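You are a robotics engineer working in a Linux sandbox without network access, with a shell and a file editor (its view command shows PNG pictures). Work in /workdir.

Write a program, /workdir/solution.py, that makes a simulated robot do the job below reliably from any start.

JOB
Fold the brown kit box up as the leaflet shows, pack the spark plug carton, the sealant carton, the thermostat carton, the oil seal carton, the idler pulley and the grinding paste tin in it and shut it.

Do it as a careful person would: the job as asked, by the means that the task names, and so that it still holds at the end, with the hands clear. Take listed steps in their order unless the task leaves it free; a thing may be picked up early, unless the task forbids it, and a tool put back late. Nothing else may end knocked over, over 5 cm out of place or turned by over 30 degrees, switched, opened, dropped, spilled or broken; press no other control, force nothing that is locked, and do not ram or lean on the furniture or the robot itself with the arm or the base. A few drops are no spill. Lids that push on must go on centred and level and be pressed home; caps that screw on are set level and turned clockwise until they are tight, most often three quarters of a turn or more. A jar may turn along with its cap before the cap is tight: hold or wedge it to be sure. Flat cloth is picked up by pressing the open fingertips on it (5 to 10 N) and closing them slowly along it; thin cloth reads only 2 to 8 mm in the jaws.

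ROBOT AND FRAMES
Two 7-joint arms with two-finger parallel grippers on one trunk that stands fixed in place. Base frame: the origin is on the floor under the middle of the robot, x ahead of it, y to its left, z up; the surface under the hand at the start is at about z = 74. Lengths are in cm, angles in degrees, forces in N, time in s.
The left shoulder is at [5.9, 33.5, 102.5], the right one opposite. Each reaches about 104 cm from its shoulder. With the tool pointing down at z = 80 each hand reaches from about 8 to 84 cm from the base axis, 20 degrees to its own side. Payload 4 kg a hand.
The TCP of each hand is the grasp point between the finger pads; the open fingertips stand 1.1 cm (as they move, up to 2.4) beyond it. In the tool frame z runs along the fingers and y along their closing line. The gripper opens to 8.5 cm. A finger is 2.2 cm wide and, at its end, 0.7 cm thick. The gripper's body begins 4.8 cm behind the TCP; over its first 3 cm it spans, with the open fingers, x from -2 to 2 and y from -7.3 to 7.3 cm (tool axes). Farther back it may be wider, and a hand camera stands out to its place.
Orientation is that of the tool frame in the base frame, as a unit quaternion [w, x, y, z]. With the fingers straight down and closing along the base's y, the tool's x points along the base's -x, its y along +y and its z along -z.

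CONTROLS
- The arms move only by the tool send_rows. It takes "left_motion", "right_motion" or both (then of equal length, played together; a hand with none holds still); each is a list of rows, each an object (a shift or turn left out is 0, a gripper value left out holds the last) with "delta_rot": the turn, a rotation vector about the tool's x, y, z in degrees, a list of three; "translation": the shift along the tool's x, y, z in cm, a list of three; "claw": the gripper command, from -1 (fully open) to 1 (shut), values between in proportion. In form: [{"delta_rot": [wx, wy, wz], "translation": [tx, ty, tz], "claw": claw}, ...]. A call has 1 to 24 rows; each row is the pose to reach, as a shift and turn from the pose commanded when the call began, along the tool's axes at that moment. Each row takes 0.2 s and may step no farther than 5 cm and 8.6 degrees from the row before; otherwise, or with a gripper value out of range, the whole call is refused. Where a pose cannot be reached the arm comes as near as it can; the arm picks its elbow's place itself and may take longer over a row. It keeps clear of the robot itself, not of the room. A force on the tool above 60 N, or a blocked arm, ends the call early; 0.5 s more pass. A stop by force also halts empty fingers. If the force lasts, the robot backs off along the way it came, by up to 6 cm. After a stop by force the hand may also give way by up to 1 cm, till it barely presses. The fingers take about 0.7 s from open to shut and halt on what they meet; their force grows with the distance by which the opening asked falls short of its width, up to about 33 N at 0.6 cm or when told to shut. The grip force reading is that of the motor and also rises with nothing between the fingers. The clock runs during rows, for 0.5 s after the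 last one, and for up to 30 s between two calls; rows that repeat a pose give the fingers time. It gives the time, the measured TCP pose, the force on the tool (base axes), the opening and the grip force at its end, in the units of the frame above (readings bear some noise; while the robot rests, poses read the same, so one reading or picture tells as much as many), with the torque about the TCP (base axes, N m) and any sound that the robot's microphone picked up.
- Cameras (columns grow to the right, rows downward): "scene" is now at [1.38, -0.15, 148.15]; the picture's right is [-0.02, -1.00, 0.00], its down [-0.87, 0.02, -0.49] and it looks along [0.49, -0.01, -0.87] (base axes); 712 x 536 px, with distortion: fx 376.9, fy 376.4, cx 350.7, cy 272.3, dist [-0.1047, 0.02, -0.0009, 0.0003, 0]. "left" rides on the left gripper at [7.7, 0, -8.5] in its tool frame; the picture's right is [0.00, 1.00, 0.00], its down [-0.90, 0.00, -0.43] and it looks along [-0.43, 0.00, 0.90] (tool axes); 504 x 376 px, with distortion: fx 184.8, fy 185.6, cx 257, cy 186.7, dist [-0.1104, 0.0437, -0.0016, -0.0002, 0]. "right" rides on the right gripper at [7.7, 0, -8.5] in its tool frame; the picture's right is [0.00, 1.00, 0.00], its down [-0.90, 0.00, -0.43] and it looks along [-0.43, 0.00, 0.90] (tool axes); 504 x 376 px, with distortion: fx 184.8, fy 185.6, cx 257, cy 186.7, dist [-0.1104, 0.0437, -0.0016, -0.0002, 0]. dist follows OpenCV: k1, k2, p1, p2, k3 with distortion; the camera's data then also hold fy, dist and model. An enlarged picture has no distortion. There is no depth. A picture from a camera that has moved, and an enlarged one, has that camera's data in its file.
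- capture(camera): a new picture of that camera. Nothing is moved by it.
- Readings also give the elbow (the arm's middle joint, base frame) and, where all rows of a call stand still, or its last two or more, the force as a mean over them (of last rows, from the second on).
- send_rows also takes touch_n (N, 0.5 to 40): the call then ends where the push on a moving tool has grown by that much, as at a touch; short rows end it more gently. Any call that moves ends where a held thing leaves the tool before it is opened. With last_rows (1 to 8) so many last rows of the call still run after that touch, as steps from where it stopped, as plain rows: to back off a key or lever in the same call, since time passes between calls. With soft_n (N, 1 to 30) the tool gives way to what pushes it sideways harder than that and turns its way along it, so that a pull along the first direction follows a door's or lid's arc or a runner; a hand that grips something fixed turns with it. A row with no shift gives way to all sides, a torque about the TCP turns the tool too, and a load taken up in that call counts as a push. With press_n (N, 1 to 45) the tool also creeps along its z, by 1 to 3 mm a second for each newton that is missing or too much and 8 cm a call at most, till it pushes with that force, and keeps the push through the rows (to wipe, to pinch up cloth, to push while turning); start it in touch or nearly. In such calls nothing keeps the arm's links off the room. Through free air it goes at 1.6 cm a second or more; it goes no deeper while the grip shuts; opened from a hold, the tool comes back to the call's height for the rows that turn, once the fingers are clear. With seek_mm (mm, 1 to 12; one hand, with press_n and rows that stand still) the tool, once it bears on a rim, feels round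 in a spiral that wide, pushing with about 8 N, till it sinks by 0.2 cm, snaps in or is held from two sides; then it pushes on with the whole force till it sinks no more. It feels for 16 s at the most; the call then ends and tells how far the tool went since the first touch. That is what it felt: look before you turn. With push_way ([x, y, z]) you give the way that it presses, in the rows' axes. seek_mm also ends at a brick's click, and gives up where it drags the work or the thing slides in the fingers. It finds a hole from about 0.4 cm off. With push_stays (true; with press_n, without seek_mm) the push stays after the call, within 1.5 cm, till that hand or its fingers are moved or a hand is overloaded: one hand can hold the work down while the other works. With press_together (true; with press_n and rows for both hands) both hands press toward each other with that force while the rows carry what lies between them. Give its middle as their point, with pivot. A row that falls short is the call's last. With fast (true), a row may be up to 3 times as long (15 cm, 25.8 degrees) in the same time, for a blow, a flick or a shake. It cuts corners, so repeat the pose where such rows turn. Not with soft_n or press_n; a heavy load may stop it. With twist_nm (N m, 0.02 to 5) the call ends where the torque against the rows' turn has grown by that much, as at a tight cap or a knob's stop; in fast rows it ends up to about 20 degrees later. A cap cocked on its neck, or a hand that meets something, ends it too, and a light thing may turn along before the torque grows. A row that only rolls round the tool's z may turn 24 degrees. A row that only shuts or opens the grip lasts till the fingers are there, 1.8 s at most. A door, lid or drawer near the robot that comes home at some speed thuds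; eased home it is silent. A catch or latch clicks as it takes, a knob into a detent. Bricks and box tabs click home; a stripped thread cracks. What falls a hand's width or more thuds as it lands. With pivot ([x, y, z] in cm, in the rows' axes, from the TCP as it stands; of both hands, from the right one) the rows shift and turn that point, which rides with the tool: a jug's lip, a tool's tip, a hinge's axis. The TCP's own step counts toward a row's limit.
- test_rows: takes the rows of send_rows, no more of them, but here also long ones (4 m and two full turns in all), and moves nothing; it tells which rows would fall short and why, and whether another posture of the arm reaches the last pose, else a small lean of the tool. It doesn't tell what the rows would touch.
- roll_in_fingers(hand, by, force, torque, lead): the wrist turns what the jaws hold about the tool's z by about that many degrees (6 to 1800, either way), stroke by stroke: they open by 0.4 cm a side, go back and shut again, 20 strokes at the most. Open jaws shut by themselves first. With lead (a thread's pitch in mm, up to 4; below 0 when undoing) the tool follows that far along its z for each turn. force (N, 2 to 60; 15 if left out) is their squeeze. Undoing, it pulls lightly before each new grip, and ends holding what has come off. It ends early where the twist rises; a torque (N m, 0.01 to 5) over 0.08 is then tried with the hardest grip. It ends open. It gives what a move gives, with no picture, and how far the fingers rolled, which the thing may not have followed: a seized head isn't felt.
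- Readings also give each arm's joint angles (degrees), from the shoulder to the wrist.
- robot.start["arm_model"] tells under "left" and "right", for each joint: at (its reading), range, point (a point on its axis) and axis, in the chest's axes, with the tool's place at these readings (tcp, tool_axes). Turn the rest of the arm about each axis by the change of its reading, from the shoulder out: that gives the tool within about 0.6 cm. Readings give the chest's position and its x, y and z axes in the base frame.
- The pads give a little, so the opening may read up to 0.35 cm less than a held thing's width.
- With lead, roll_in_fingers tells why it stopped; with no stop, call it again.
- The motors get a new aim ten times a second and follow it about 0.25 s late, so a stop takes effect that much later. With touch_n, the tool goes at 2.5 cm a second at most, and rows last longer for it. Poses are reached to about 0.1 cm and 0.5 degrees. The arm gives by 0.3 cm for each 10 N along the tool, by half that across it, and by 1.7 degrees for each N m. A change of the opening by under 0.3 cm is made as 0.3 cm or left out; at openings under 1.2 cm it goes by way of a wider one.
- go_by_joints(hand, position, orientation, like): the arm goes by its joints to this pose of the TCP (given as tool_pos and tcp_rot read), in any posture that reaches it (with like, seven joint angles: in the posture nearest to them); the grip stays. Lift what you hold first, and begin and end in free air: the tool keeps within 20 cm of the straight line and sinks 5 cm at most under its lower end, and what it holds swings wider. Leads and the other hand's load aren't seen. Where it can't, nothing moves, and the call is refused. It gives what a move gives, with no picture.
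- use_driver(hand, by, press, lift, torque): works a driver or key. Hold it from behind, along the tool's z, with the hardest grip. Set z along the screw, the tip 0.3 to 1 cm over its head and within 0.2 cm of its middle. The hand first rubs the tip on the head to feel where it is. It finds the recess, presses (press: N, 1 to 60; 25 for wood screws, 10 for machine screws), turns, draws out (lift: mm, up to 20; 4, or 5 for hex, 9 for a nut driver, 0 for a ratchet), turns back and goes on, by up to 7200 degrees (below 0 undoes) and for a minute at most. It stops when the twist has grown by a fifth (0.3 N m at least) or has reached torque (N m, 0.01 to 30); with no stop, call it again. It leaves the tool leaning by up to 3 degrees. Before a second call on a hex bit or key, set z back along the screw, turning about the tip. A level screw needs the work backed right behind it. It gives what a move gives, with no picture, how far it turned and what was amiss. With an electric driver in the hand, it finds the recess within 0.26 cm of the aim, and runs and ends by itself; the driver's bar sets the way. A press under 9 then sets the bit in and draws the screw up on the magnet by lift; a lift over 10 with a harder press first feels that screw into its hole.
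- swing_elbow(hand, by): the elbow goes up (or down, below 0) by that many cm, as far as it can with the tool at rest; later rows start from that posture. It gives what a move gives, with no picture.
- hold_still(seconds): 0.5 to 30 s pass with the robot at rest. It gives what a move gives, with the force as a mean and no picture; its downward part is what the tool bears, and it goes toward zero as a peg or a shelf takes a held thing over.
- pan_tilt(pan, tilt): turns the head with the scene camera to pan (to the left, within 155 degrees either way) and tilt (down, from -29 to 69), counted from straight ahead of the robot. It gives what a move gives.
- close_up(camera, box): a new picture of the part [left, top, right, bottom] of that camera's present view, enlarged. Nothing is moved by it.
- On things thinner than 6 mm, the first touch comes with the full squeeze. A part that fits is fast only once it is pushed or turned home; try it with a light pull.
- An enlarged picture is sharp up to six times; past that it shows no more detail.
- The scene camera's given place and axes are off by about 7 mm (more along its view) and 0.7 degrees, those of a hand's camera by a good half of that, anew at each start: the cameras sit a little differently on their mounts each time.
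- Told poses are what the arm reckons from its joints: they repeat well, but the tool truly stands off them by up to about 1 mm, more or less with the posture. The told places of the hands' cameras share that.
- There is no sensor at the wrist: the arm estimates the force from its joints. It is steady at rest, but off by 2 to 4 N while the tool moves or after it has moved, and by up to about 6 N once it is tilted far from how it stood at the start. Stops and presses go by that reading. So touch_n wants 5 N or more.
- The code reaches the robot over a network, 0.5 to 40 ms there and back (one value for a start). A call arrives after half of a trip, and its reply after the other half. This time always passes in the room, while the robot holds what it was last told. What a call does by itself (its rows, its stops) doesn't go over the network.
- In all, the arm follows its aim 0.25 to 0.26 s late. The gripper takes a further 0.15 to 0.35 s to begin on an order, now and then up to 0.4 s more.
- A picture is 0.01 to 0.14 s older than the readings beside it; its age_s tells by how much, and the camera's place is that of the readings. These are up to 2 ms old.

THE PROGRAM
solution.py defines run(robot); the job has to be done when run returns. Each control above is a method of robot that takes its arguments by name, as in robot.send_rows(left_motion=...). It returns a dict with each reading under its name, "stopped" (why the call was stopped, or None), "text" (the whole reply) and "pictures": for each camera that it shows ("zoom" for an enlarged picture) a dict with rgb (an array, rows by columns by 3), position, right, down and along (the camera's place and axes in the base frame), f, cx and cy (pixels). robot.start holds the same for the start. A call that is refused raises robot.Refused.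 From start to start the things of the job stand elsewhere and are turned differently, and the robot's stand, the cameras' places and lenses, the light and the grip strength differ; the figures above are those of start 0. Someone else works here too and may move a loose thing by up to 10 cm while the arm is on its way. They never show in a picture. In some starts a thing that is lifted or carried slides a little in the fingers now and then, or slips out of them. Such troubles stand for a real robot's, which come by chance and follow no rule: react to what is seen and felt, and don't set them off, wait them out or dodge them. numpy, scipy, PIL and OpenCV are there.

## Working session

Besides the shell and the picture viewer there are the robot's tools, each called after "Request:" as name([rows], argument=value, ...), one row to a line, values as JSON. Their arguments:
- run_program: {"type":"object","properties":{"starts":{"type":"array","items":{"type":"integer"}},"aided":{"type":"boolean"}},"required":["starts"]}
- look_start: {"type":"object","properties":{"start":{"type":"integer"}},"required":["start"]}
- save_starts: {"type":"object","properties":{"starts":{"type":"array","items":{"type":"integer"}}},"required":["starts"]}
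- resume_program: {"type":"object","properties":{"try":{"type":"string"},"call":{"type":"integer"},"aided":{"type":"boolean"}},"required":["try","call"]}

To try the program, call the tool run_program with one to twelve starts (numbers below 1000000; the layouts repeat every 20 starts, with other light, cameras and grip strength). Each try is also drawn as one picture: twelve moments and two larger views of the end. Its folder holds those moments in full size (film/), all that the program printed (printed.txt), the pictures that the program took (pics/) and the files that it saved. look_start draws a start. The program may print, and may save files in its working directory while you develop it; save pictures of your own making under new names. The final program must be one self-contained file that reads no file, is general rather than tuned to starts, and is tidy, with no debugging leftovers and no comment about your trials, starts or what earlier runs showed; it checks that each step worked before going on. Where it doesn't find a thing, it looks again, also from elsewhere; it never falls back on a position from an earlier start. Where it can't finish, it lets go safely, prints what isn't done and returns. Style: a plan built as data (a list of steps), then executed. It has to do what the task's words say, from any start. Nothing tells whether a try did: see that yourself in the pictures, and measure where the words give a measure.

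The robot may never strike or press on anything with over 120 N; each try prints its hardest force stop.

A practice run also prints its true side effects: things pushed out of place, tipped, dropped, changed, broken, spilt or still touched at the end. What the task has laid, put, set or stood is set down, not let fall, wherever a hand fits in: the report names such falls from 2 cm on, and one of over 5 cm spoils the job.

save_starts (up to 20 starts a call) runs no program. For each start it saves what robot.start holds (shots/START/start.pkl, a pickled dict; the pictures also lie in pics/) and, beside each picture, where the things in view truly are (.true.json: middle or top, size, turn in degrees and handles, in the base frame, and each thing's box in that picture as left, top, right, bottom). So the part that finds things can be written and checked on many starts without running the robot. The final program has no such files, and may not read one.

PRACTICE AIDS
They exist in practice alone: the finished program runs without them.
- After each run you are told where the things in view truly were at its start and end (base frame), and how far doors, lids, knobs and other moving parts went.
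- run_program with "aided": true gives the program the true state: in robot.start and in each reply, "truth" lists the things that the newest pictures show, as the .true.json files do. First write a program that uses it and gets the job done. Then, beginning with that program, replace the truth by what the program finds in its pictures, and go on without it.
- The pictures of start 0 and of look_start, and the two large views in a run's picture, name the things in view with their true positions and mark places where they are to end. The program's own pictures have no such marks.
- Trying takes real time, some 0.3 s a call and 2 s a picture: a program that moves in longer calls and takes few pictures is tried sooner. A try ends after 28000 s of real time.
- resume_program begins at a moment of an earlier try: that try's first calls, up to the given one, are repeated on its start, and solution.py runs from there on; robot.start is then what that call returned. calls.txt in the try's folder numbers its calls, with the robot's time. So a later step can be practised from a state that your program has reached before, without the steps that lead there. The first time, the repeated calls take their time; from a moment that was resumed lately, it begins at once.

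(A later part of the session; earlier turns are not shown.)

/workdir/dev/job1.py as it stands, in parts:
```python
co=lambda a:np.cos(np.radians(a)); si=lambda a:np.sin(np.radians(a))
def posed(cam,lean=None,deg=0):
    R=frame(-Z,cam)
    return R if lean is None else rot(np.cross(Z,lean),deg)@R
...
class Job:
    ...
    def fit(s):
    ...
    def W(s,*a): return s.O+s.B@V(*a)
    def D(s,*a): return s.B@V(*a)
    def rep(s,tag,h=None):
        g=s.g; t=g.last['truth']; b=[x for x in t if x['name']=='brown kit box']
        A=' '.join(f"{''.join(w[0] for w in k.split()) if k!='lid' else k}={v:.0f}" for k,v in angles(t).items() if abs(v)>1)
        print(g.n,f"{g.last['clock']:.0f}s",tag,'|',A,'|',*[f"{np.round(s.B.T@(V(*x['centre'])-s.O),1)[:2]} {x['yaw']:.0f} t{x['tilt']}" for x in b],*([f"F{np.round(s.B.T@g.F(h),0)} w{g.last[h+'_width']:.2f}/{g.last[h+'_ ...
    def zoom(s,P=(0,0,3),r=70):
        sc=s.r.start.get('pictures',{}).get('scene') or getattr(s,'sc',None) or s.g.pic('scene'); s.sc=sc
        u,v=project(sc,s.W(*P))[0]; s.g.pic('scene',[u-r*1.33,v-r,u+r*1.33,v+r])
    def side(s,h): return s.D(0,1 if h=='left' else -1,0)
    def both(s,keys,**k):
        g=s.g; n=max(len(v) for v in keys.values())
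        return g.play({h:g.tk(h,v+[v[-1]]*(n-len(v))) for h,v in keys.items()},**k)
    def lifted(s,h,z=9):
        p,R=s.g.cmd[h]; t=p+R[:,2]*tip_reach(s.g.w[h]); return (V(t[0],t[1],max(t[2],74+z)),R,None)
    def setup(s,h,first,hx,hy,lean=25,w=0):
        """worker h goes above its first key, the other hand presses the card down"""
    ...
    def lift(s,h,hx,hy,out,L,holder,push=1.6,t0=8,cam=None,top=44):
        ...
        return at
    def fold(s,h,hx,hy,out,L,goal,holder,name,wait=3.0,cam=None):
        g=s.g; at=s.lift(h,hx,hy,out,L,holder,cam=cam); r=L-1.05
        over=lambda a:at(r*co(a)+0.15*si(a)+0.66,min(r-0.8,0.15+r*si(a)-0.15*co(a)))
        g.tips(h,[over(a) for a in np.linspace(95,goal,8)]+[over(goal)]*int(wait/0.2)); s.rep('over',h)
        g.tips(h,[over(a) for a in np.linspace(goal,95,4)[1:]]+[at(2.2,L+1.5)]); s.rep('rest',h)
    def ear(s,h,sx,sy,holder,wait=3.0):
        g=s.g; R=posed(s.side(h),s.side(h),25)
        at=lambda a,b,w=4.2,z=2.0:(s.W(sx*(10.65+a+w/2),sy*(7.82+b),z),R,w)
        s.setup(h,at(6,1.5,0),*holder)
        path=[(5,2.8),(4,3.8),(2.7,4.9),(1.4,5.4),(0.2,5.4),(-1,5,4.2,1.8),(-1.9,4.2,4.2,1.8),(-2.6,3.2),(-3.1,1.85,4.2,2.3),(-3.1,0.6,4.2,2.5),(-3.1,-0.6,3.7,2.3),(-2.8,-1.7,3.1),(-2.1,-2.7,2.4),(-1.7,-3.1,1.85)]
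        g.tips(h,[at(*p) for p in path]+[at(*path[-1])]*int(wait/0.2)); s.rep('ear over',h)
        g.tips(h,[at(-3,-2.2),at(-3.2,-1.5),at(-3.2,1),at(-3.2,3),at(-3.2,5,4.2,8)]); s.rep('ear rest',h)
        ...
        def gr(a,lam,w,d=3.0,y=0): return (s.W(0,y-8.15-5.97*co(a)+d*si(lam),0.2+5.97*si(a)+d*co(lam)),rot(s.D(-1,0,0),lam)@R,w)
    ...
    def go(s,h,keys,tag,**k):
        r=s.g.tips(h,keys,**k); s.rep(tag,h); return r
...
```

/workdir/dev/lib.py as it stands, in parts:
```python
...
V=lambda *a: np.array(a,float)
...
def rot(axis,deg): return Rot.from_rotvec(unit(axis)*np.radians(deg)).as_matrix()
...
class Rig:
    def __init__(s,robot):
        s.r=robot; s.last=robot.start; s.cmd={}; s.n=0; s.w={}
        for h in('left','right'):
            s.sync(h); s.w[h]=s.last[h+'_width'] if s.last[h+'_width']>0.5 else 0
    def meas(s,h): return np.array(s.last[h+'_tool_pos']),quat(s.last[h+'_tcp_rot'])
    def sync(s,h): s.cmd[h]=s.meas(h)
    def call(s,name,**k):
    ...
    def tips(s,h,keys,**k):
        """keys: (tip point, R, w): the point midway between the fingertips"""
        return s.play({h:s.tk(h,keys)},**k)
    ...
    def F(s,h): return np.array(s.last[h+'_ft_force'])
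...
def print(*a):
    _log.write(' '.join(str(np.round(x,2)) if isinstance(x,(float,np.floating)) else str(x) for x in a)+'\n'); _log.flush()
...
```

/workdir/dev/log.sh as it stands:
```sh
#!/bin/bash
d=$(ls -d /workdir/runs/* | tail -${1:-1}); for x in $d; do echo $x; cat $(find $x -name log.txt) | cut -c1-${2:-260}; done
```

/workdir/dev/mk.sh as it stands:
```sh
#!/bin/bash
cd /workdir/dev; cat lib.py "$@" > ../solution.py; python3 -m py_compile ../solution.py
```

View /workdir/pics/tops.png

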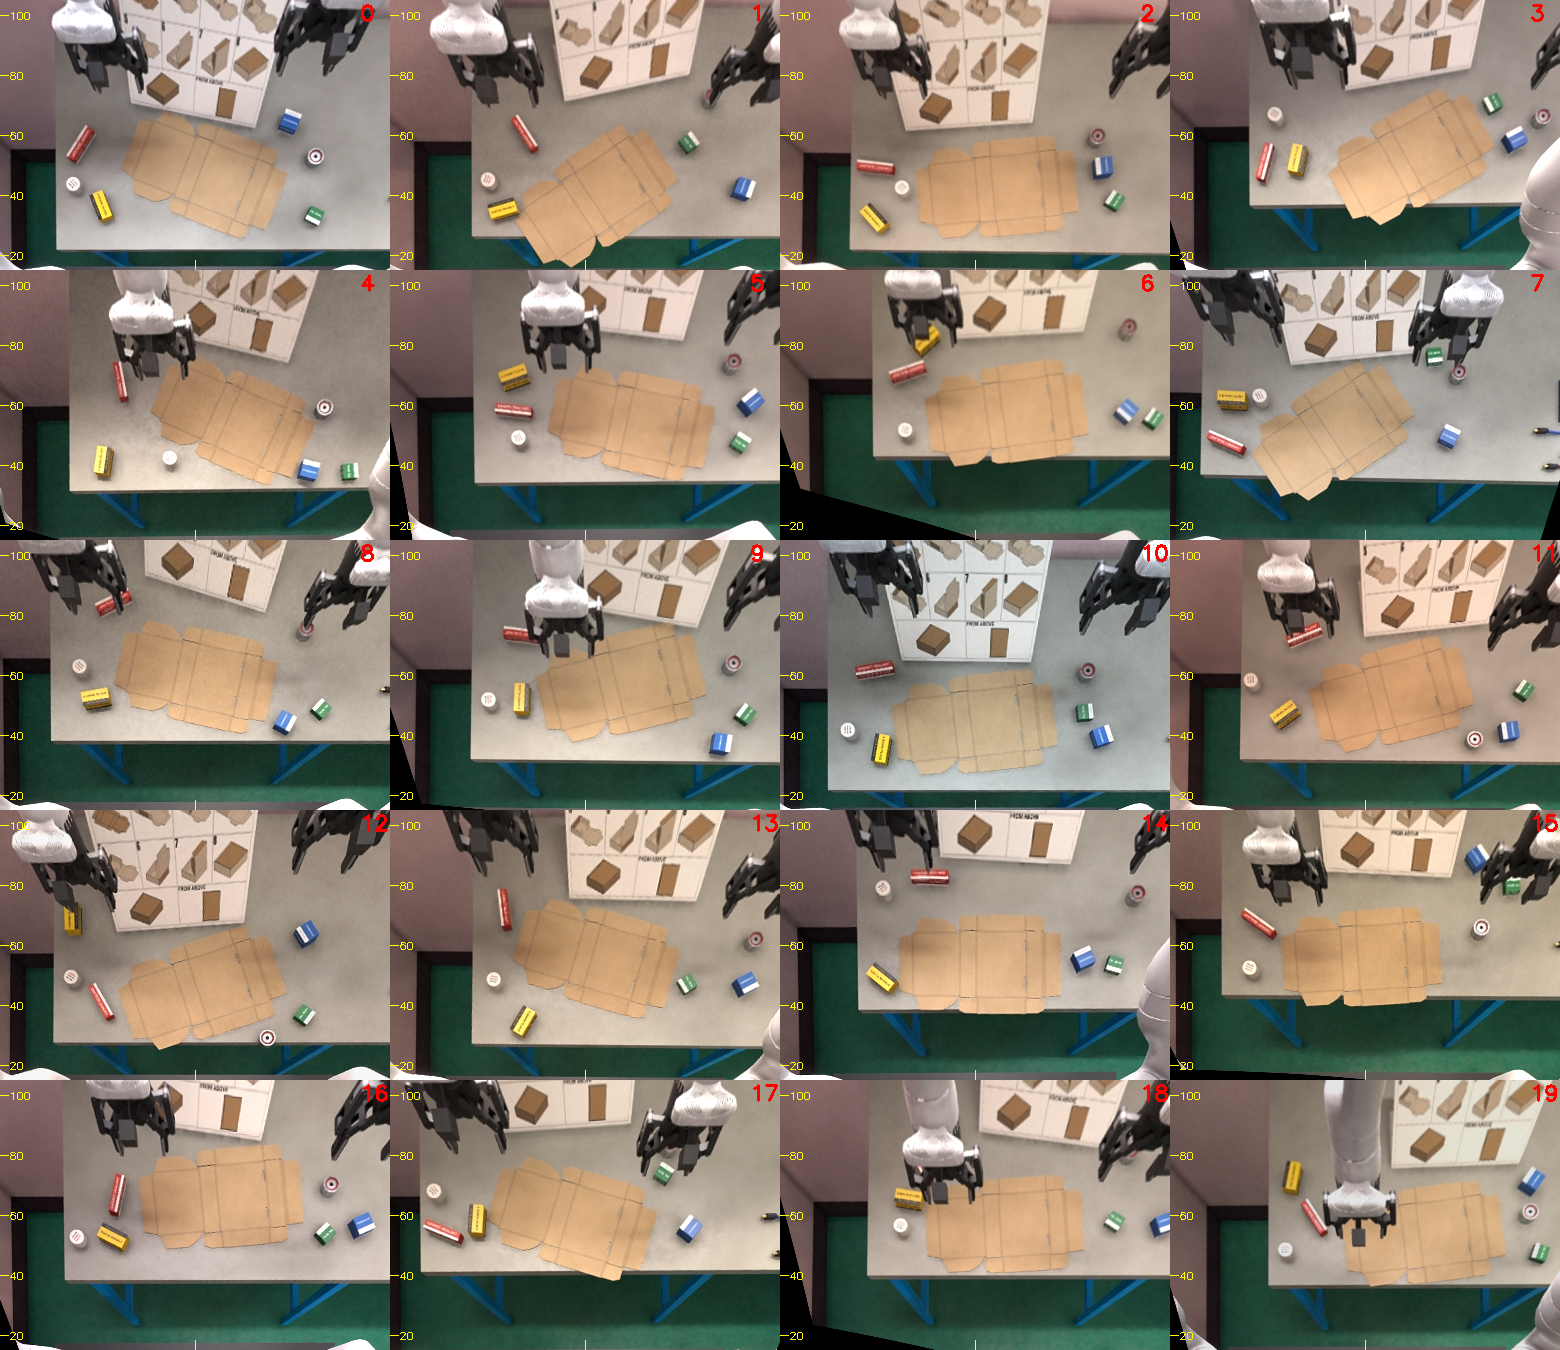

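```bash
cd /workdir/dev; cat >> job1.py <<'E'
    def drag(s,O,yaw,pl=(0,19),pr=(0,0),dz=0.5):
        g=s.g; P={'left':V(*pl,0),'right':V(*pr,0)}; R={h:posed(s.side(h),s.side(h),20) for h in P}
        s.both({h:[s.lifted(h),(s.W(*P[h])+Z*9,R[h],0),(s.W(*P[h])+Z*1.5,R[h],0),(s.W(*P[h])+Z*0.5,R[h],0),(s.W(*P[h])+Z*(0.7-dz),R[h],0)] for h in P})
        y0=np.degrees(np.arctan2(s.B[1,0],s.B[0,0])); O=V(*O,74); n=int(max(np.linalg.norm(O-s.O)/1.2,abs(yaw-y0)/3))+1
        keys={h:[] for h in P}
        for t in np.linspace(0,1,n+1)[1:]:
            T=rot(Z,(yaw-y0)*t)
            for h in P: keys[h].append((s.O+(O-s.O)*t+T@s.B@P[h]+Z*(0.7-dz),T@R[h],0))
        s.both(keys); s.rep('dragged','left'); s.rep('dragged','right')
        s.both({h:[(k[-1][0]+Z*2,*k[-1][1:])] for h,k in keys.items()}); s.fit(); print(s.O,np.degrees(np.arctan2(s.B[1,0],s.B[0,0])))
E
cat > e14.py <<'E'
def run(robot):
    s=j=Job(robot); g=j.g; g.w['right']=3
    j.drag((54,-10),0)
    j.ear('left',1,1,(0,0),wait=2); j.ear('left',-1,1,(0,0),wait=2); j.fit()
    for sx in(-1,1):
        j.fold('left',sx*10.2,23,(sx,0),4.5,160,(-4*sx,21.5),'',wait=3.6); j.fit()
    j.fold('left',0,28.7,(0,1),4.35,182,(0,16.5),'',wait=3.6,cam=j.D(-1,0,0)); j.fit()
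    j.zoom((0,14,3),110)
E
./mk.sh job1.py e14.py; python3 fake.py 8 2>&1|grep -i -e gap -e error; tail -3 ../runs/046_start8/calls.txt
```

```text
  GAP 1.9 row 7 of 26
  GAP 1.9 row 7 of 26
46 125.8 s close_up
47 128.4 s send_rows
48 128.4 s close_up
```

Request:
resume_program(try="046_start8", call=48, aided=true)

```text
start 8: the program ran to its end; ended at 216 s after 32 calls; force stops 0; side effects: kit box lid is still touched; picture: runs/047_start8/film.png
truly, at the start (base frame, cm): brown kit box middle [57.3, -7.8, 74.1], turned -12.0 degrees; spark plug carton middle [50.3, 32.0, 75.2], turned -80.0 degrees; brown kit box inside top [57.3, -7.6, 74.3], turned -12.0 degrees; sealant carton middle [82.1, 26.1, 75.1], turned 116.0 degrees; thermostat carton middle [42.3, -30.4, 75.4], turned -28.0 degrees; oil seal carton middle [47.0, -42.9, 74.9], turned 136.0 degrees; idler pulley middle [72.9, -37.5, 75.2], turned 147.0 degrees; grinding paste tin middle [60.2, 37.0, 75.2], turned -136.0 degrees; brown kit box inner wall middle [53.8, -24.1, 74.1], turned to -0.0 degrees (shut 90.0, open 0.0); brown kit box wall top middle [54.4, -21.3, 74.1], turned to -0.0 degrees (shut 90.0, open 0.0); brown kit box front wall middle [55.0, -18.4, 74.1], turned to -0.0 degrees (shut 90.0, open 0.0); brown kit box right front ear middle [68.1, -21.1, 74.1], turned to -0.0 degrees (shut 90.0, open 0.0); brown kit box left lid wing middle [49.8, 15.8, 74.1], turned to 0.0 degrees (shut 90.0, open 0.0); brown kit box left front ear middle [42.0, -15.5, 74.1], turned to -0.0 degrees (shut 90.0, open 0.0); brown kit box lid middle [61.7, 12.9, 74.1], turned to 0.0 degrees (shut 90.0, open 0.0); brown kit box lid flap middle [63.8, 22.5, 74.1], turned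 to 0.0 degrees (shut 90.0, open 0.0)
truly, at the end (base frame, cm): brown kit box middle [55.8, -8.8, 74.2], turned -7.0 degrees; spark plug carton middle [50.3, 32.0, 75.2], turned -80.0 degrees; brown kit box inside top [55.8, -8.7, 74.3], turned -7.0 degrees; sealant carton middle [82.1, 26.1, 75.1], turned 116.0 degrees; thermostat carton middle [42.3, -30.4, 75.4], turned -28.0 degrees; oil seal carton middle [47.0, -42.9, 74.9], turned 136.0 degrees; idler pulley middle [72.9, -37.5, 75.2], turned 147.0 degrees; grinding paste tin middle [60.2, 37.0, 75.2], turned -136.0 degrees; brown kit box back wall middle [57.2, 1.9, 74.1], turned to -0.1 degrees (shut 90.0, open 0.0); brown kit box lid middle [58.5, 12.1, 74.1], turned to 0.1 degrees (shut 90.0, open 0.0); brown kit box lid flap middle [59.4, 19.3, 76.3], turned to 99.9 degrees (shut 90.0, open 0.0); brown kit box left back ear middle [49.1, 0.0, 76.8], turned to 88.1 degrees (shut 90.0, open 0.0); brown kit box right back ear middle [64.4, -2.0, 76.8], turned to 88.3 degrees (shut 90.0, open 0.0); brown kit box left lid wing middle [48.2, 13.8, 76.2], turned to 84.7 degrees (shut 90.0, open 0.0); brown kit box right lid wing middle [68.7, 11.1, 76.2], turned to 86.7 degrees (shut 90.0, open 0.0); brown kit box left side middle [45.2, -7.5, 76.8], turned to 89.7 degrees (shut 90.0, open 0.0)
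truly, parts that move: brown kit box inner wall turns from 90 (shut) to 0 (open) degrees: -0 at the start, -0 to 109.9 on the way, 93.2 at the end; brown kit box wall top turns from 90 (shut) to 0 (open) degrees: -0 at the start, -0 to 86.9 on the way, 86 at the end; brown kit box front wall turns from 90 (shut) to 0 (open) degrees: -0 at the start, -0 to 90.6 on the way, 89.5 at the end; brown kit box right front ear turns from 90 (shut) to 0 (open) degrees: -0 at the start, -0 to -0 on the way, -0 at the end; brown kit box left lid wing turns from 90 (shut) to 0 (open) degrees: 0 at the start, 0 to 148.3 on the way, 84.7 at the end; brown kit box left front ear turns from 90 (shut) to 0 (open) degrees: -0 at the start, -0 to 90.7 on the way, 89.6 at the end; brown kit box lid turns from 90 (shut) to 0 (open) degrees: 0 at the start, 0 to 0.1 on the way, 0.1 at the end; brown kit box lid flap turns from 90 (shut) to 0 (open) degrees: 0 at the start, 0 to 172 on the way, 99.9 at the end
```

```bash
cd /workdir; dev/log.sh; python3 dev/show.py c1 w700
```

```text
/workdir/runs/047_start8
2 134s dragged | iw=93 fw=90 wt=86 lfe=90 ls=89 | [-2.5 -2.2] -8 t0 F[4. 2. 8.] w0.00/23 tip[-7.  15.4  0.6]
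2 134s dragged | iw=93 fw=90 wt=86 lfe=90 ls=89 | [-2.5 -2.2] -8 t0 F[0. 2. 8.] w0.00/24 tip[-3.1 -2.9  0.6]
[55.  -9.3 74. ] -8.02
6 146s ear over | rbe=160 rs=91 iw=93 fw=90 wt=86 lfe=90 ls=89 | [-0.   0.1] -8 t0 F[-0. -0.  0.] w1.82/1 tip[9.8 4.6 1.9]
7 148s ear rest | iw=93 fw=90 wt=86 rbe=88 lfe=90 rs=91 ls=89 | [-0.   0.1] -8 t0 F[ 1. -1. -0.] w4.22/0 tip[ 9.5 12.9  7.8]
10 157s ear over | lbe=160 ls=90 iw=93 fw=90 wt=86 lfe=90 rs=91 rbe=88 | [-0.   0.1] -8 t0 F[ 0.  1. -0.] w1.82/0 tip[-9.9  4.7  1.8]
11 158s ear rest | iw=93 fw=90 wt=86 lbe=88 lfe=90 rs=91 ls=90 rbe=88 | [-0.   0.1] -8 t0 F[ 0. -1. -0.] w4.22/0 tip[-9.6 12.8  7.9]
13 166s up | llw=43 rbe=88 lbe=88 rs=91 | [0.8 0.3] -8 t0 F[-9.  1.  3.] w0.00/26 tip[-13.2  23.    3. ]
14 169s arc | llw=71 rbe=88 lbe=88 rs=91 | [0.8 0.3] -8 t0 F[-4.  1.  2.] w0.00/26 tip[-12.2  22.9   2.8]
  GAP 1.9 row 7 of 26
16 175s over | llw=148 rbe=88 lbe=88 rs=91 | [0.8 0.3] -8 t0 F[-1. -0.  4.] w0.00/26 tip[-7.6 23.   1.5]
17 177s rest | llw=85 rbe=88 lbe=88 rs=91 | [0.8 0.3] -8 t0 F[ 0.  1. -1.] w0.00/26 tip[-12.3  22.9   5.9]
19 185s up | rlw=51 llw=85 lbe=88 rbe=88 ls=90 | [-0.2  0.2] -7 t0 F[10.  4.  3.] w0.00/26 tip[13.1 23.3  3.5]
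20 188s arc | rlw=77 llw=85 lbe=88 rbe=88 ls=90 | [-0.2  0.2] -7 t0 F[ 5. -0.  0.] w0.00/26 tip[12.2 22.9  2.7]
  GAP 1.9 row 7 of 26
22 194s over | rlw=152 llw=85 lbe=88 rbe=88 ls=90 | [-0.2  0.2] -7 t0 F[2. 0. 4.] w0.00/26 tip[ 7.7 23.   1.6]
23 196s rest | rlw=87 llw=85 lbe=88 rbe=88 ls=90 | [-0.2  0.2] -7 t0 F[ 2.  0. -0.] w0.00/27 tip[12.4 22.9  5.8]
26 206s up | lf=52 lbe=88 rbe=88 llw=85 rlw=87 ls=90 | [0.2 0. ] -7 t0 F[ 0. 14. 12.] w0.00/26 tip[ 0.1 32.   3.5]
27 208s arc | lf=85 lbe=88 rbe=88 llw=85 rlw=87 ls=90 | [0.2 0. ] -7 t0 F[ 2.  3. -2.] w0.00/26 tip[-0.  30.6  2.4]
29 215s over | lf=172 lbe=88 rbe=88 llw=85 rlw=87 ls=90 | [0.2 0. ] -7 t0 F[-2.  4. 10.] w0.00/26 tip[ 0.1 26.2  0.6]
30 216s rest | lf=100 lbe=88 rbe=88 llw=85 rlw=87 ls=90 | [0.2 0. ] -7 t0 F[ 1.  1. -1.] w0.00/26 tip[-0.  30.9  5.8]
/workdir/runs/047_start8 2
```

View /workdir/pics/t.png

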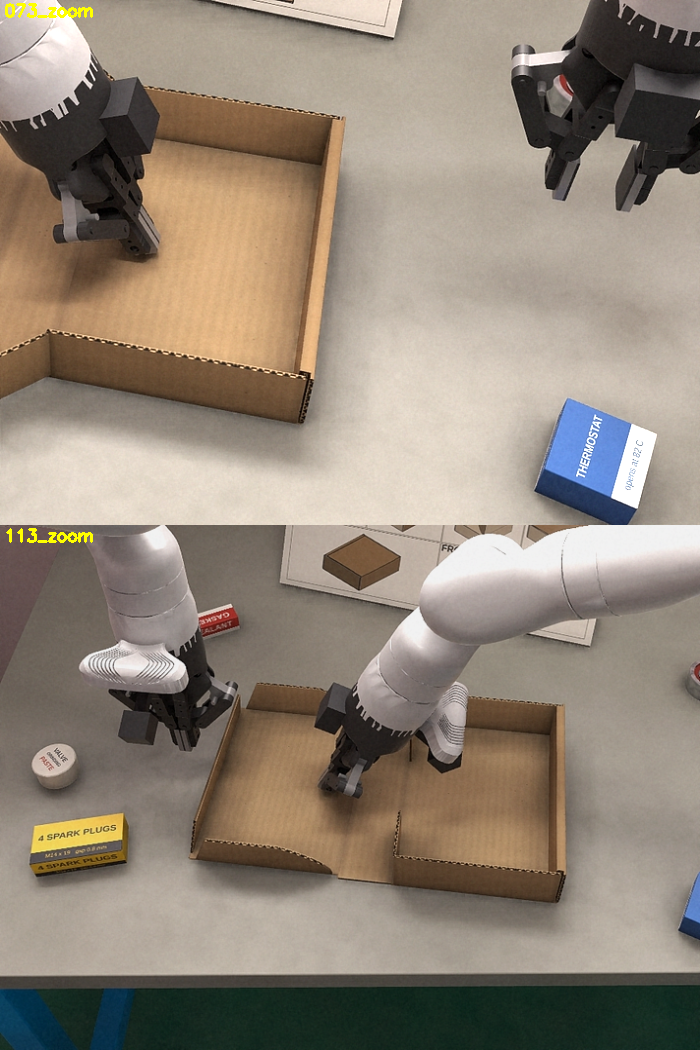

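```bash
cd /workdir/dev; cat >> job1.py <<'E'
    def lidpt(s,bw,lid,r,n):
        """point r along the lid from its hinge and n off its inner face"""
        a=bw+lid
        return s.W(0,8.16+5.32*co(bw)+r*co(a)-n*si(a),0.15+5.32*si(bw)+r*si(a)+n*co(a))
    def leaning(s,deg,cam=-1): return rot(s.D(-1,0,0),deg)@posed(s.D(cam,0,0))
    def raise_lid(s,h='left'):
        g=s.g; gr=lambda a,w,n=2.0:(s.lidpt(a,0,15.22-n*0.176,n),s.leaning(-10-a),w)
        s.setup(h,gr(0,4,6.5),0,0)
        s.go(h,[gr(0,4)]+[gr(0,0)]*4+[gr(a,0) for a in(3,8,14,20,26,32,32,32)],'lid up')
        s.go(h,[gr(32,3)]*3+[gr(28,3,5),gr(24,3,8),(s.W(0,33,14),s.leaning(10),0),(s.W(0,33,6),s.leaning(45),0),(s.W(0,31,2),s.leaning(50),0)],'free')
        push=lambda bw,r,lean:(s.lidpt(bw,0,r,-0.6),s.leaning(lean),0)
        s.go(h,[(s.W(0,27,2),s.leaning(50),0)]+[push(a,12,50) for a in(15,25,35,45,55,65,75,85,93)]+[push(93,12,50)]*8,'lid 90')
        s.go(h,[push(a,12,50) for a in(80,65,50,42)],'lid rest')
    def shut(s,h='left'):
        g=s.g
        push=lambda bw,lid,r=12:(s.lidpt(bw,lid,r,-0.5),s.leaning(50-0.35*lid),0)
        s.go(h,[push(a,0) for a in(55,65,75,85,90)],'up')
        g.tips('right',[s.lifted('right',12),(s.W(0,-14,12),posed(s.side('right'),s.side('right'),25),0)])
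        for L in((10,20,30),(36,42),(50,60),(68,72),(76,80),(85,90),(93,93)):
            s.go(h,[push(90,a) for a in L],L[-1])
            if L[-1] in(42,72,93): s.zoom((0,0,5),75)
            if np.abs(g.F(h)).max()>25: break
        s.go(h,[push(90,a) for a in(85,70,50)]+[(s.W(0,25,25),s.leaning(20),0)],'off'); s.zoom((0,0,5),75)
E
cat > e14.py <<'E'
def run(robot):
    s=j=Job(robot); g=j.g
    j.raise_lid(); j.fit(); j.zoom((0,10,8),110); j.shut()
E
./mk.sh job1.py e14.py; python3 fake.py 8 2>&1|grep -i -e gap -e error; tail -3 ../runs/047_start8/calls.txt
```

```text
78 216.0 s send_rows
79 216.0 s capture
80 216.0 s close_up
```

Request:
resume_program(try="047_start8", call=80, aided=true)

```text
start 8: the program ran to its end; ended at 248 s after 21 calls; force stops 1, the hardest at 66 N; side effects: none; picture: runs/048_start8/film.png
truly, at the start (base frame, cm): brown kit box middle [57.3, -7.8, 74.1], turned -12.0 degrees; spark plug carton middle [50.3, 32.0, 75.2], turned -80.0 degrees; brown kit box inside top [57.3, -7.6, 74.3], turned -12.0 degrees; sealant carton middle [82.1, 26.1, 75.1], turned 116.0 degrees; thermostat carton middle [42.3, -30.4, 75.4], turned -28.0 degrees; oil seal carton middle [47.0, -42.9, 74.9], turned 136.0 degrees; idler pulley middle [72.9, -37.5, 75.2], turned 147.0 degrees; grinding paste tin middle [60.2, 37.0, 75.2], turned -136.0 degrees; brown kit box inner wall middle [53.8, -24.1, 74.1], turned to -0.0 degrees (shut 90.0, open 0.0); brown kit box wall top middle [54.4, -21.3, 74.1], turned to -0.0 degrees (shut 90.0, open 0.0); brown kit box front wall middle [55.0, -18.4, 74.1], turned to -0.0 degrees (shut 90.0, open 0.0); brown kit box right front ear middle [68.1, -21.1, 74.1], turned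 to -0.0 degrees (shut 90.0, open 0.0); brown kit box left lid wing middle [49.8, 15.8, 74.1], turned to 0.0 degrees (shut 90.0, open 0.0); brown kit box left front ear middle [42.0, -15.5, 74.1], turned to -0.0 degrees (shut 90.0, open 0.0); brown kit box lid middle [61.7, 12.9, 74.1], turned to 0.0 degrees (shut 90.0, open 0.0); brown kit box lid flap middle [63.8, 22.5, 74.1], turned to 0.0 degrees (shut 90.0, open 0.0)
truly, at the end (base frame, cm): brown kit box middle [55.7, -9.9, 74.1], turned -7.0 degrees; spark plug carton middle [50.3, 32.0, 75.2], turned -80.0 degrees; brown kit box inside top [55.7, -9.8, 74.3], turned -7.0 degrees; sealant carton middle [82.1, 26.1, 75.1], turned 116.0 degrees; thermostat carton middle [42.3, -30.4, 75.4], turned -28.0 degrees; oil seal carton middle [47.0, -42.9, 74.9], turned 136.0 degrees; idler pulley middle [72.9, -37.5, 75.2], turned 147.0 degrees; grinding paste tin middle [60.2, 37.0, 75.2], turned -136.0 degrees; brown kit box wall top middle [54.7, -17.7, 79.5], turned to 85.9 degrees (shut 90.0, open 0.0); brown kit box front wall middle [54.7, -18.0, 76.8], turned to 89.5 degrees (shut 90.0, open 0.0); brown kit box inner wall middle [54.8, -17.3, 76.9], turned to 93.3 degrees (shut 90.0, open 0.0); brown kit box left front ear middle [47.1, -16.7, 76.8], turned to 89.6 degrees (shut 90.0, open 0.0); brown kit box right side middle [66.2, -11.2, 76.8], turned to 90.7 degrees (shut 90.0, open 0.0); brown kit box left side middle [45.1, -8.6, 76.8], turned to 89.7 degrees (shut 90.0, open 0.0); brown kit box lid flap middle [59.2, 18.1, 77.5], turned to 99.8 degrees (shut 90.0, open 0.0); brown kit box right back ear middle [64.3, -3.0, 76.8], turned to 88.0 degrees (shut 90.0, open 0.0)
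truly, parts that move: brown kit box inner wall turns from 90 (shut) to 0 (open) degrees: -0 at the start, -0 to 93.3 on the way, 93.3 at the end; brown kit box wall top turns from 90 (shut) to 0 (open) degrees: -0 at the start, -0 to 86.3 on the way, 85.9 at the end; brown kit box front wall turns from 90 (shut) to 0 (open) degrees: -0 at the start, -0 to 89.5 on the way, 89.5 at the end; brown kit box right front ear turns from 90 (shut) to 0 (open) degrees: -0 at the start, -0 to -0 on the way, -0 at the end; brown kit box left lid wing turns from 90 (shut) to 0 (open) degrees: 0 at the start, 0 to 148.3 on the way, 84.7 at the end; brown kit box left front ear turns from 90 (shut) to 0 (open) degrees: -0 at the start, -0 to 89.6 on the way, 89.6 at the end; brown kit box lid turns from 90 (shut) to 0 (open) degrees: 0 at the start, -0.8 to 12.6 on the way, -0.8 at the end; brown kit box lid flap turns from 90 (shut) to 0 (open) degrees: 0 at the start, 0 to 172 on the way, 99.8 at the end
```

```bash
cd /workdir; dev/log.sh; python3 dev/show.py c3 w500 81:300
```

```text
/workdir/runs/048_start8
  stopped 1 stopped in row 12 (right hand): the force on the tool passed its limit
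2 223s lid up | lf=97 iw=93 fw=90 wt=86 lid=13 lfe=90 rs=91 ls=90 | [-0.   0.1] -7 t0 F[ 3.  2. -2.] w0.29/28 tip[-0.1 24.2 12.5]
3 228s free | lf=97 iw=93 fw=90 wt=86 lfe=90 rs=91 ls=90 rbe=88 | [-0.   0.1] -7 t0 F[1. 0. 1.] w0.00/27 tip[-0.1 31.   2.2]
4 232s lid 90 | iw=93 fw=90 wt=86 rs=91 ls=90 lfe=90 rbe=88 lbe=88 | [ 0.  -1.1] -7 t0 F[ 0. -1. -1.] w0.00/26 tip[-0.   7.9 17.5]
5 234s lid rest | iw=93 fw=90 wt=86 lf=100 rs=91 ls=90 lfe=90 rbe=88 | [ 0.  -1.1] -7 t0 F[ 1. -0.  0.] w0.00/26 tip[ 0.  21.4 11.4]
8 236s up | iw=93 fw=90 wt=86 rs=91 ls=90 lfe=90 rbe=88 lbe=88 | [0. 0.] -7 t0 F[-0.  1. -1.] w0.00/26 tip[ 0.   8.6 17.6]
10 239s 30 | wt=86 fw=90 iw=93 lfe=90 rbe=88 lbe=88 bw=4 rs=91 | [0. 0.] -7 t0 F[ 0. -1. -1.] w0.00/26 tip[ 0.1  2.6 16.1]
11 240s 42 | wt=86 fw=90 iw=93 lfe=90 rbe=88 lbe=88 rs=91 ls=90 | [0. 0.] -7 t0 F[ 0.  0. -0.] w0.00/26 tip[ 0.   0.5 14.8]
13 241s 60 | wt=86 iw=93 fw=90 lfe=90 rs=91 ls=90 lbe=88 rbe=88 | [0. 0.] -7 t0 F[ 1. -0.  0.] w0.00/27 tip[ 0.  -2.  11.9]
14 242s 72 | wt=86 iw=93 fw=90 lfe=90 rs=91 ls=90 lbe=88 rbe=88 | [0. 0.] -7 t0 F[ 1. -0. -1.] w0.00/27 tip[-0.  -3.1  9.8]
16 243s 80 | wt=86 iw=93 fw=90 lfe=90 rs=91 ls=90 rbe=88 lbe=88 | [0. 0.] -7 t0 F[ 0.  0. -1.] w0.00/27 tip[ 0.1 -3.5  8.1]
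17 244s 90 | wt=86 iw=93 fw=90 lfe=90 rs=91 ls=90 rbe=88 lbe=88 | [0. 0.] -7 t0 F[ 0. -0.  0.] w0.00/26 tip[ 0.  -3.8  6.1]
18 245s 93 | wt=86 iw=93 fw=90 lfe=90 rs=91 ls=90 rbe=88 lbe=88 | [0. 0.] -7 t0 F[ 0. -0. -0.] w0.00/26 tip[ 0.  -3.8  5.4]
20 248s off | wt=86 fw=90 iw=93 lfe=90 rs=91 ls=90 lf=100 rbe=88 | [0. 0.] -7 t0 F[-0. -0.  0.] w0.00/27 tip[-0.  24.9 25. ]
/workdir/runs/048_start8 7
```

View /workdir/pics/t.png

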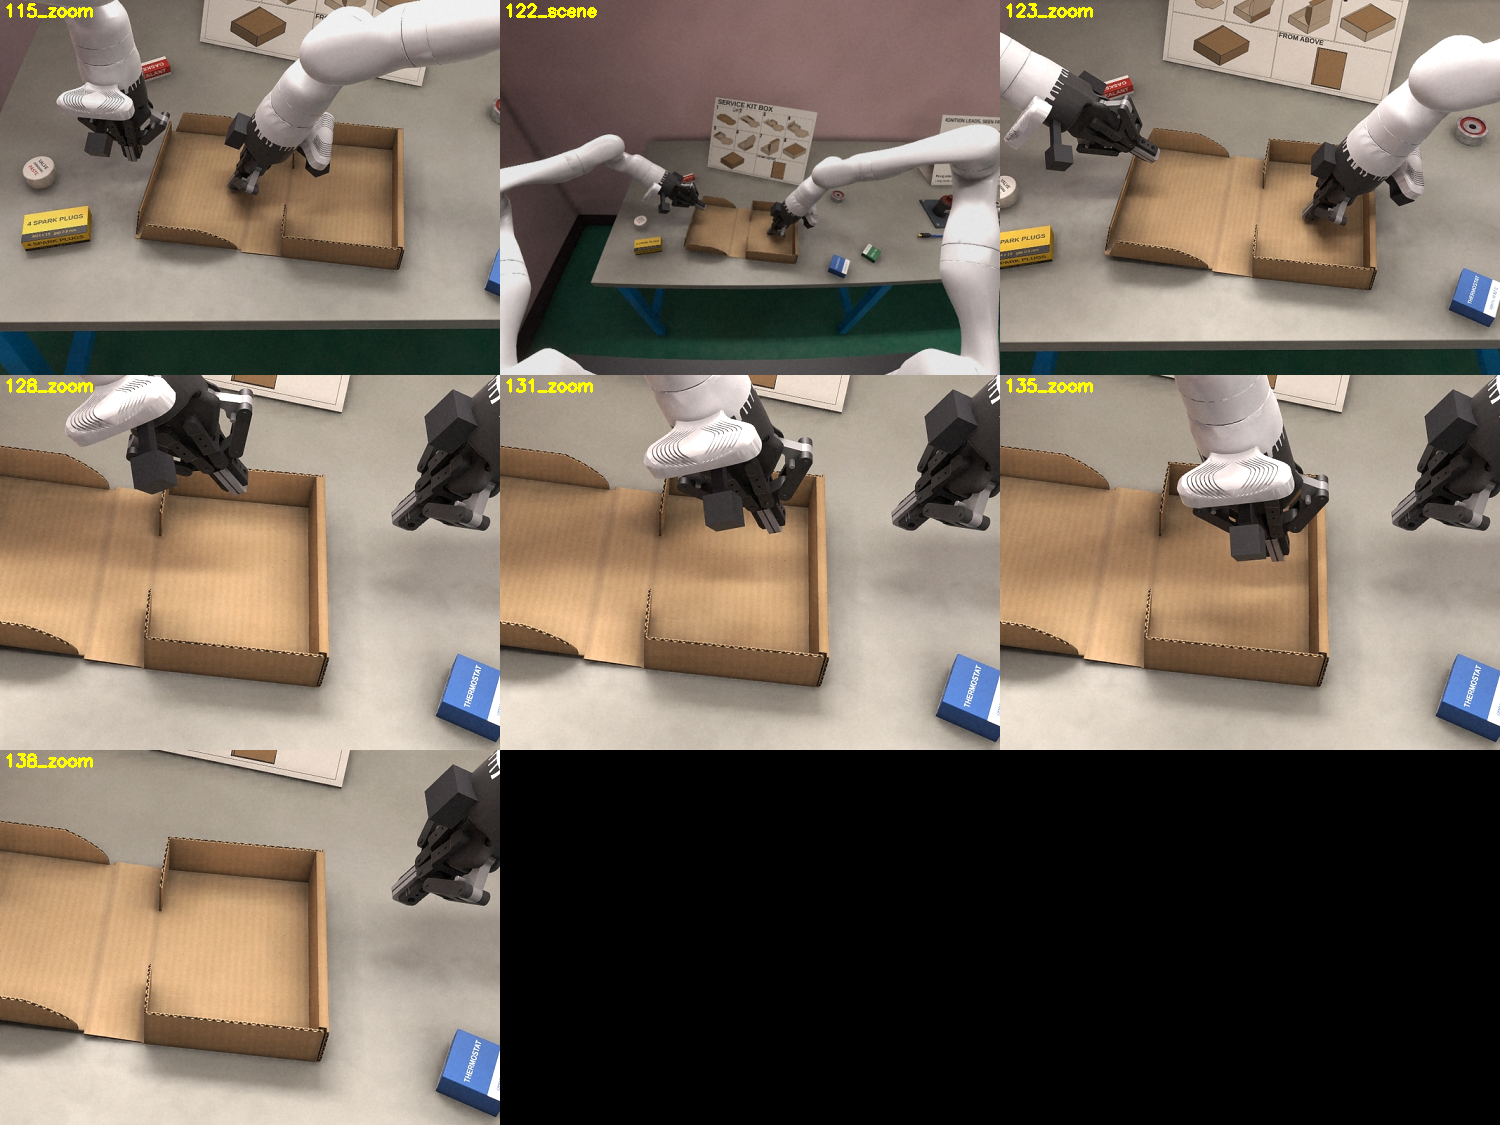

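```bash
cd /workdir/dev; python3 - <<'E'
s=open('job1.py').read()
a=s.index("    def raise_lid"); b=s.index("    def shut")
s=s[:a]+'''    def raise_lid(s,h='left'):
        g=s.g; gr=lambda a,w,n=1.9:(s.lidpt(a,0,8.5,n)+s.D(-10.3,0,0),rot(s.D(-1,0,0),25-0.72*a)@posed(s.side(h)),w)
        s.setup(h,gr(0,3,6.5),2,1.5,lean=18)
        s.go(h,[gr(0,3)]+[gr(0,0)]*4+[gr(a,0) for a in(3,8,14,20,28,36,44,52,60,68)]+[gr(68,0)]*10,'lid up')
        s.go(h,[gr(68,3)]*3+[gr(64,3,5),gr(60,3,9),(s.W(-10,12,26),posed(s.side(h)),0),(s.W(0,30,22),s.leaning(30),0),(s.W(0,32,10),s.leaning(50),0),(s.W(0,28,4),s.leaning(50),0)],'free')
        s.zoom((0,10,8),110)
        push=lambda bw,r,lean:(s.lidpt(bw,0,r,-0.6),s.leaning(lean),0)
        s.go(h,[push(a,12,50) for a in(15,25,35,45,55,65,75,85,93)]+[push(93,12,50)]*8,'lid 90')
        s.go(h,[push(a,12,50) for a in(80,65,50,38)],'lid rest')
'''+s[b:]
s=s.replace("""        s.go(h,[push(a,0) for a in(55,65,75,85,90)],'up')
        g.tips('right',[s.lifted('right',12),(s.W(0,-14,12),posed(s.side('right'),s.side('right'),25),0)])
""","""        R=s.leaning(-40,1); top=lambda z:(s.W(0,-7.55,z),R,0)
        s.go('right',[s.lifted('right',10),top(9),top(6.5),top(5.6),top(4.8)],'hold')
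        s.go(h,[push(a,0) for a in(45,55,65,75,85,90)],'up')
""").replace("            if L[-1] in(42","            if L[-1]==80: g.tips('right',[(s.W(0,-9,7),R,0),(s.W(0,-16,9),R,0)])\n            if L[-1] in(42")
open('job1.py','w').write(s)
E
./mk.sh job1.py e14.py; python3 fake.py 8 2>&1|grep -i -e gap -e error
```

```text
(no output)
```

Request:
resume_program(try="047_start8", call=80, aided=true)

```text
start 8: the program ran to its end; ended at 253 s after 19 calls; force stops 2, the hardest at 78 N; side effects: kit box roll is still touched; kit box lid is still touched; picture: runs/049_start8/film.png
truly, at the start (base frame, cm): brown kit box middle [57.3, -7.8, 74.1], turned -12.0 degrees; spark plug carton middle [50.3, 32.0, 75.2], turned -80.0 degrees; brown kit box inside top [57.3, -7.6, 74.3], turned -12.0 degrees; sealant carton middle [82.1, 26.1, 75.1], turned 116.0 degrees; thermostat carton middle [42.3, -30.4, 75.4], turned -28.0 degrees; oil seal carton middle [47.0, -42.9, 74.9], turned 136.0 degrees; idler pulley middle [72.9, -37.5, 75.2], turned 147.0 degrees; grinding paste tin middle [60.2, 37.0, 75.2], turned -136.0 degrees; brown kit box inner wall middle [53.8, -24.1, 74.1], turned to -0.0 degrees (shut 90.0, open 0.0); brown kit box wall top middle [54.4, -21.3, 74.1], turned to -0.0 degrees (shut 90.0, open 0.0); brown kit box front wall middle [55.0, -18.4, 74.1], turned to -0.0 degrees (shut 90.0, open 0.0); brown kit box right front ear middle [68.1, -21.1, 74.1], turned to -0.0 degrees (shut 90.0, open 0.0); brown kit box left lid wing middle [49.8, 15.8, 74.1], turned to 0.0 degrees (shut 90.0, open 0.0); brown kit box left front ear middle [42.0, -15.5, 74.1], turned to -0.0 degrees (shut 90.0, open 0.0); brown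 kit box lid middle [61.7, 12.9, 74.1], turned to 0.0 degrees (shut 90.0, open 0.0); brown kit box lid flap middle [63.8, 22.5, 74.1], turned to 0.0 degrees (shut 90.0, open 0.0)
truly, at the end (base frame, cm): brown kit box middle [56.3, -9.8, 75.0], turned -4.0 degrees; spark plug carton middle [50.3, 32.0, 75.2], turned -80.0 degrees; brown kit box inside top [56.3, -9.6, 75.2], turned -4.0 degrees; sealant carton middle [82.1, 26.1, 75.1], turned 116.0 degrees; thermostat carton middle [42.3, -30.4, 75.4], turned -28.0 degrees; oil seal carton middle [47.0, -42.9, 74.9], turned 136.0 degrees; grinding paste tin middle [60.2, 37.0, 75.2], turned -136.0 degrees; brown kit box wall top middle [55.7, -18.0, 79.5], turned to 84.4 degrees (shut 90.0, open 0.0); brown kit box front wall middle [55.7, -18.1, 76.8], turned to 90.5 degrees (shut 90.0, open 0.0); brown kit box inner wall middle [55.7, -17.4, 77.0], turned to 94.7 degrees (shut 90.0, open 0.0); brown kit box lid flap middle [55.9, -14.7, 89.8], turned to 99.6 degrees (shut 90.0, open 0.0); brown kit box lid middle [56.4, -7.9, 86.4], turned to 39.6 degrees (shut 90.0, open 0.0); brown kit box left lid wing middle [46.0, -8.8, 85.1], turned to 84.9 degrees (shut 90.0, open 0.0); brown kit box right lid wing middle [66.8, -10.3, 85.2], turned to 80.5 degrees (shut 90.0, open 0.0); brown kit box right side middle [66.9, -10.8, 77.7], turned to 88.9 degrees (shut 90.0, open 0.0); brown kit box left side middle [45.6, -9.3, 77.7], turned to 89.5 degrees (shut 90.0, open 0.0)
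truly, parts that move: brown kit box inner wall turns from 90 (shut) to 0 (open) degrees: -0 at the start, -0 to 94.7 on the way, 94.7 at the end; brown kit box wall top turns from 90 (shut) to 0 (open) degrees: -0 at the start, -0 to 85.9 on the way, 84.4 at the end; brown kit box front wall turns from 90 (shut) to 0 (open) degrees: -0 at the start, -0 to 90.6 on the way, 90.5 at the end; brown kit box right front ear turns from 90 (shut) to 0 (open) degrees: -0 at the start, -0 to -0 on the way, -0 at the end; brown kit box left lid wing turns from 90 (shut) to 0 (open) degrees: 0 at the start, 0 to 87.8 on the way, 84.9 at the end; brown kit box left front ear turns from 90 (shut) to 0 (open) degrees: -0 at the start, -0 to -0 on the way, -0 at the end; brown kit box lid turns from 90 (shut) to 0 (open) degrees: 0 at the start, -4.1 to 39.9 on the way, 39.6 at the end; brown kit box lid flap turns from 90 (shut) to 0 (open) degrees: 0 at the start, 0 to 100 on the way, 99.6 at the end
```

```bash
cd /workdir; dev/log.sh; python3 dev/show.py c3 w500 116:300
```

```text
/workdir/runs/049_start8
  stopped 2 stopped in row 11 (right hand): the force on the tool passed its limit
4 229s lid up | llw=87 bw=64 rs=91 iw=93 rbe=88 fw=90 wt=86 lid=-4 | [ 0.4 -0.7] -4 t1 F[-1.  5. -1.] w0.32/28 tip[-10.5  11.8  13.7]
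6 237s free | lf=100 rbe=88 rs=91 iw=93 fw=90 wt=86 bw=17 lid=-2 | [ 0.4 -0.7] -4 t0 F[ 1.  0. -0.] w0.00/26 tip[-0. 28.  4.]
9 241s lid 90 | lf=100 lid=9 bw=84 rbe=89 rs=91 iw=93 fw=90 wt=86 | [ 0.4 -0.7] -4 t0 F[ 1. -0. -1.] w0.00/26 tip[-0.   7.9 17.5]
10 243s lid rest | lf=100 rbe=88 rs=91 iw=93 bw=39 fw=90 wt=86 | [ 0.4 -0.7] -4 t0 F[-0. -1.  1.] w0.00/27 tip[-0.1 22.2 10.4]
12 247s hold | wt=86 lf=100 fw=90 iw=93 rlw=87 llw=85 rs=91 | [0. 0.] -4 t0 F[-3. -1. 20.] w0.00/27 tip[ 0.1 -7.4  5.7]
13 249s up | wt=86 lf=100 fw=90 iw=93 lid=6 rlw=87 llw=85 rs=91 | [0. 0.] -4 t1 F[-0.  0. -1.] w0.00/27 tip[-0.1  8.6 17.5]
14 250s 30 | wt=86 fw=90 iw=93 lf=100 lid=27 rlw=87 llw=85 rs=91 | [0. 0.] -4 t1 F[-0.  0.  1.] w0.00/26 tip[-0.1  2.7 16.2]
15 251s 42 | wt=86 fw=90 iw=93 lf=100 lid=39 llw=85 rlw=87 rs=91 | [0. 0.] -4 t1 F[0. 0. 0.] w0.00/27 tip[-0.1  0.5 14.8]
17 252s 60 | wt=86 fw=91 iw=93 lf=100 lid=40 llw=85 rlw=83 rs=90 | [ 0.  -0.1] -4 t6 F[-14.  25.  47.] w0.00/23 tip[ 0.  -1.2 15.3]
  GAP 2.5 row 1 of 11
  stopped 18 stopped in row 2 (left hand): the force on the tool passed its limit a
18 253s off | wt=84 fw=90 iw=95 lf=100 lid=40 llw=85 rlw=80 rs=89 | [ 0.2 -0.3] -4 t6 F[0. 3. 5.] w0.00/27 tip[ 0.2 -1.4 15.4]
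/workdir/runs/049_start8 6
```

View /workdir/pics/t.png

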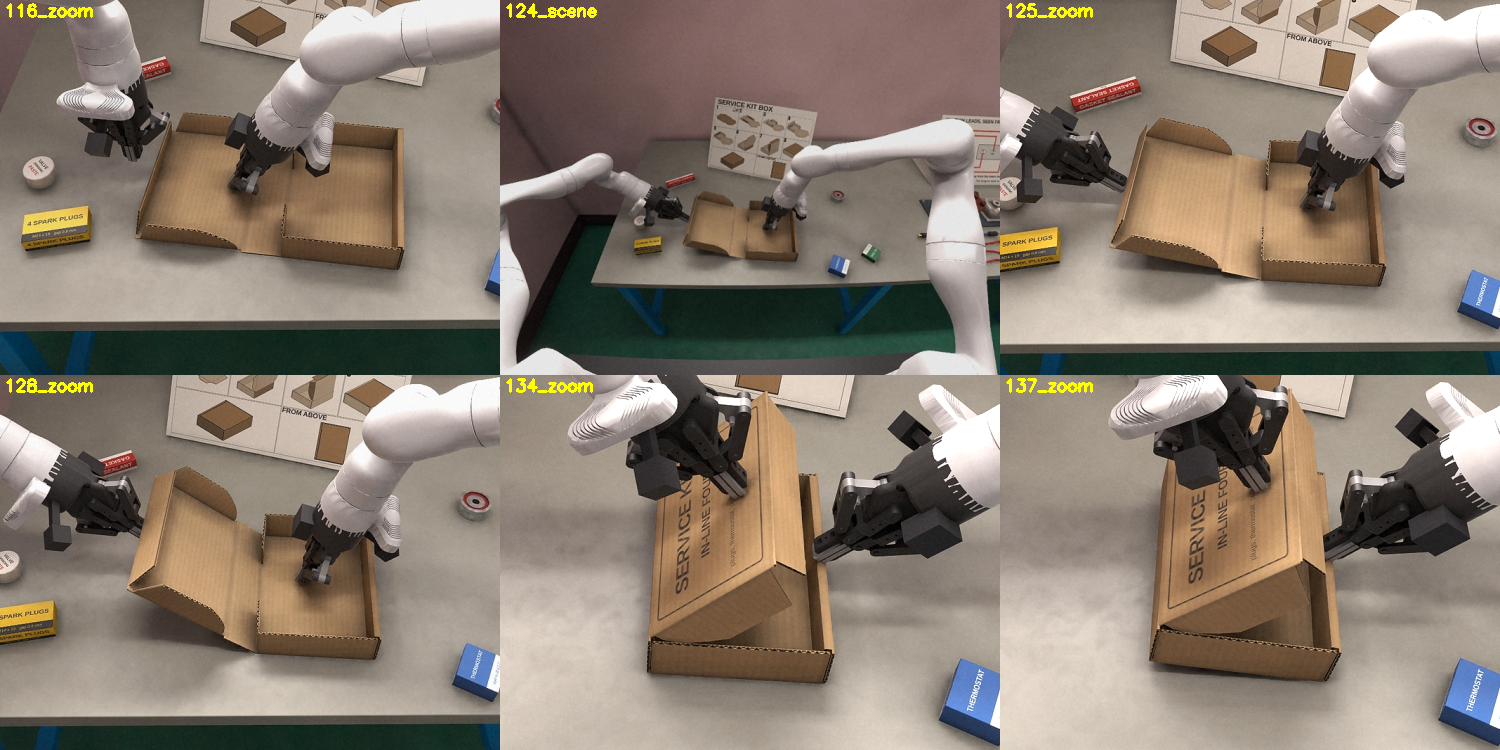

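```bash
cd /workdir/dev; python3 - <<'E'
s=open('lib.py').read()
s=s.replace("""s.w[h]=s.last[h+'_width'] if s.last[h+'_width']>0.5 else 0
""","""s.w[h]=s.last[h+'_width'] if s.last[h+'_width']>0.5 else 0
            if s.F(h)[2]>10: s.cmd[h]=(s.cmd[h][0]-Z*s.F(h)[2]/20,s.cmd[h][1])
""")
open('lib.py','w').write(s)
s=open('job1.py').read()
s=s.replace("""    def fold(s,h,hx,hy,out,L,goal,holder,name,wait=3.0,cam=None):
        g=s.g; at=s.lift(h,hx,hy,out,L,holder,cam=cam); r=L-1.05
""","""    def fold(s,h,hx,hy,out,L,goal,holder,name,wait=3.0,cam=None,again=False):
        g=s.g; r=L-1.05
        if again:
            at=lambda r,z:(s.W(hx,hy,0)+s.D(*out,0)*r+Z*z,posed(s.side(h) if cam is None else cam),0); s.setup(h,at(3,6),*holder); g.tips(h,[at(3,2.5)])
        else: at=s.lift(h,hx,hy,out,L,holder,cam=cam)
""")
open('job1.py','w').write(s)
E
cat > e14.py <<'E'
def run(robot):
    s=j=Job(robot); g=j.g
    for sx in(-1,1):
        j.fold('left',sx*10.2,23,(sx,0),4.5,174,(-4*sx,21.5),'',wait=3.6,again=True); j.fit()
    j.raise_lid(); j.fit(); j.shut()
E
./mk.sh job1.py e14.py; python3 fake.py 8 2>&1|grep -i -e gap -e error
```

```text
  GAP 1.6 row 7 of 26
  GAP 2.4 row 0 of 4
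  GAP 1.6 row 7 of 26
  GAP 2.4 row 0 of 4
```

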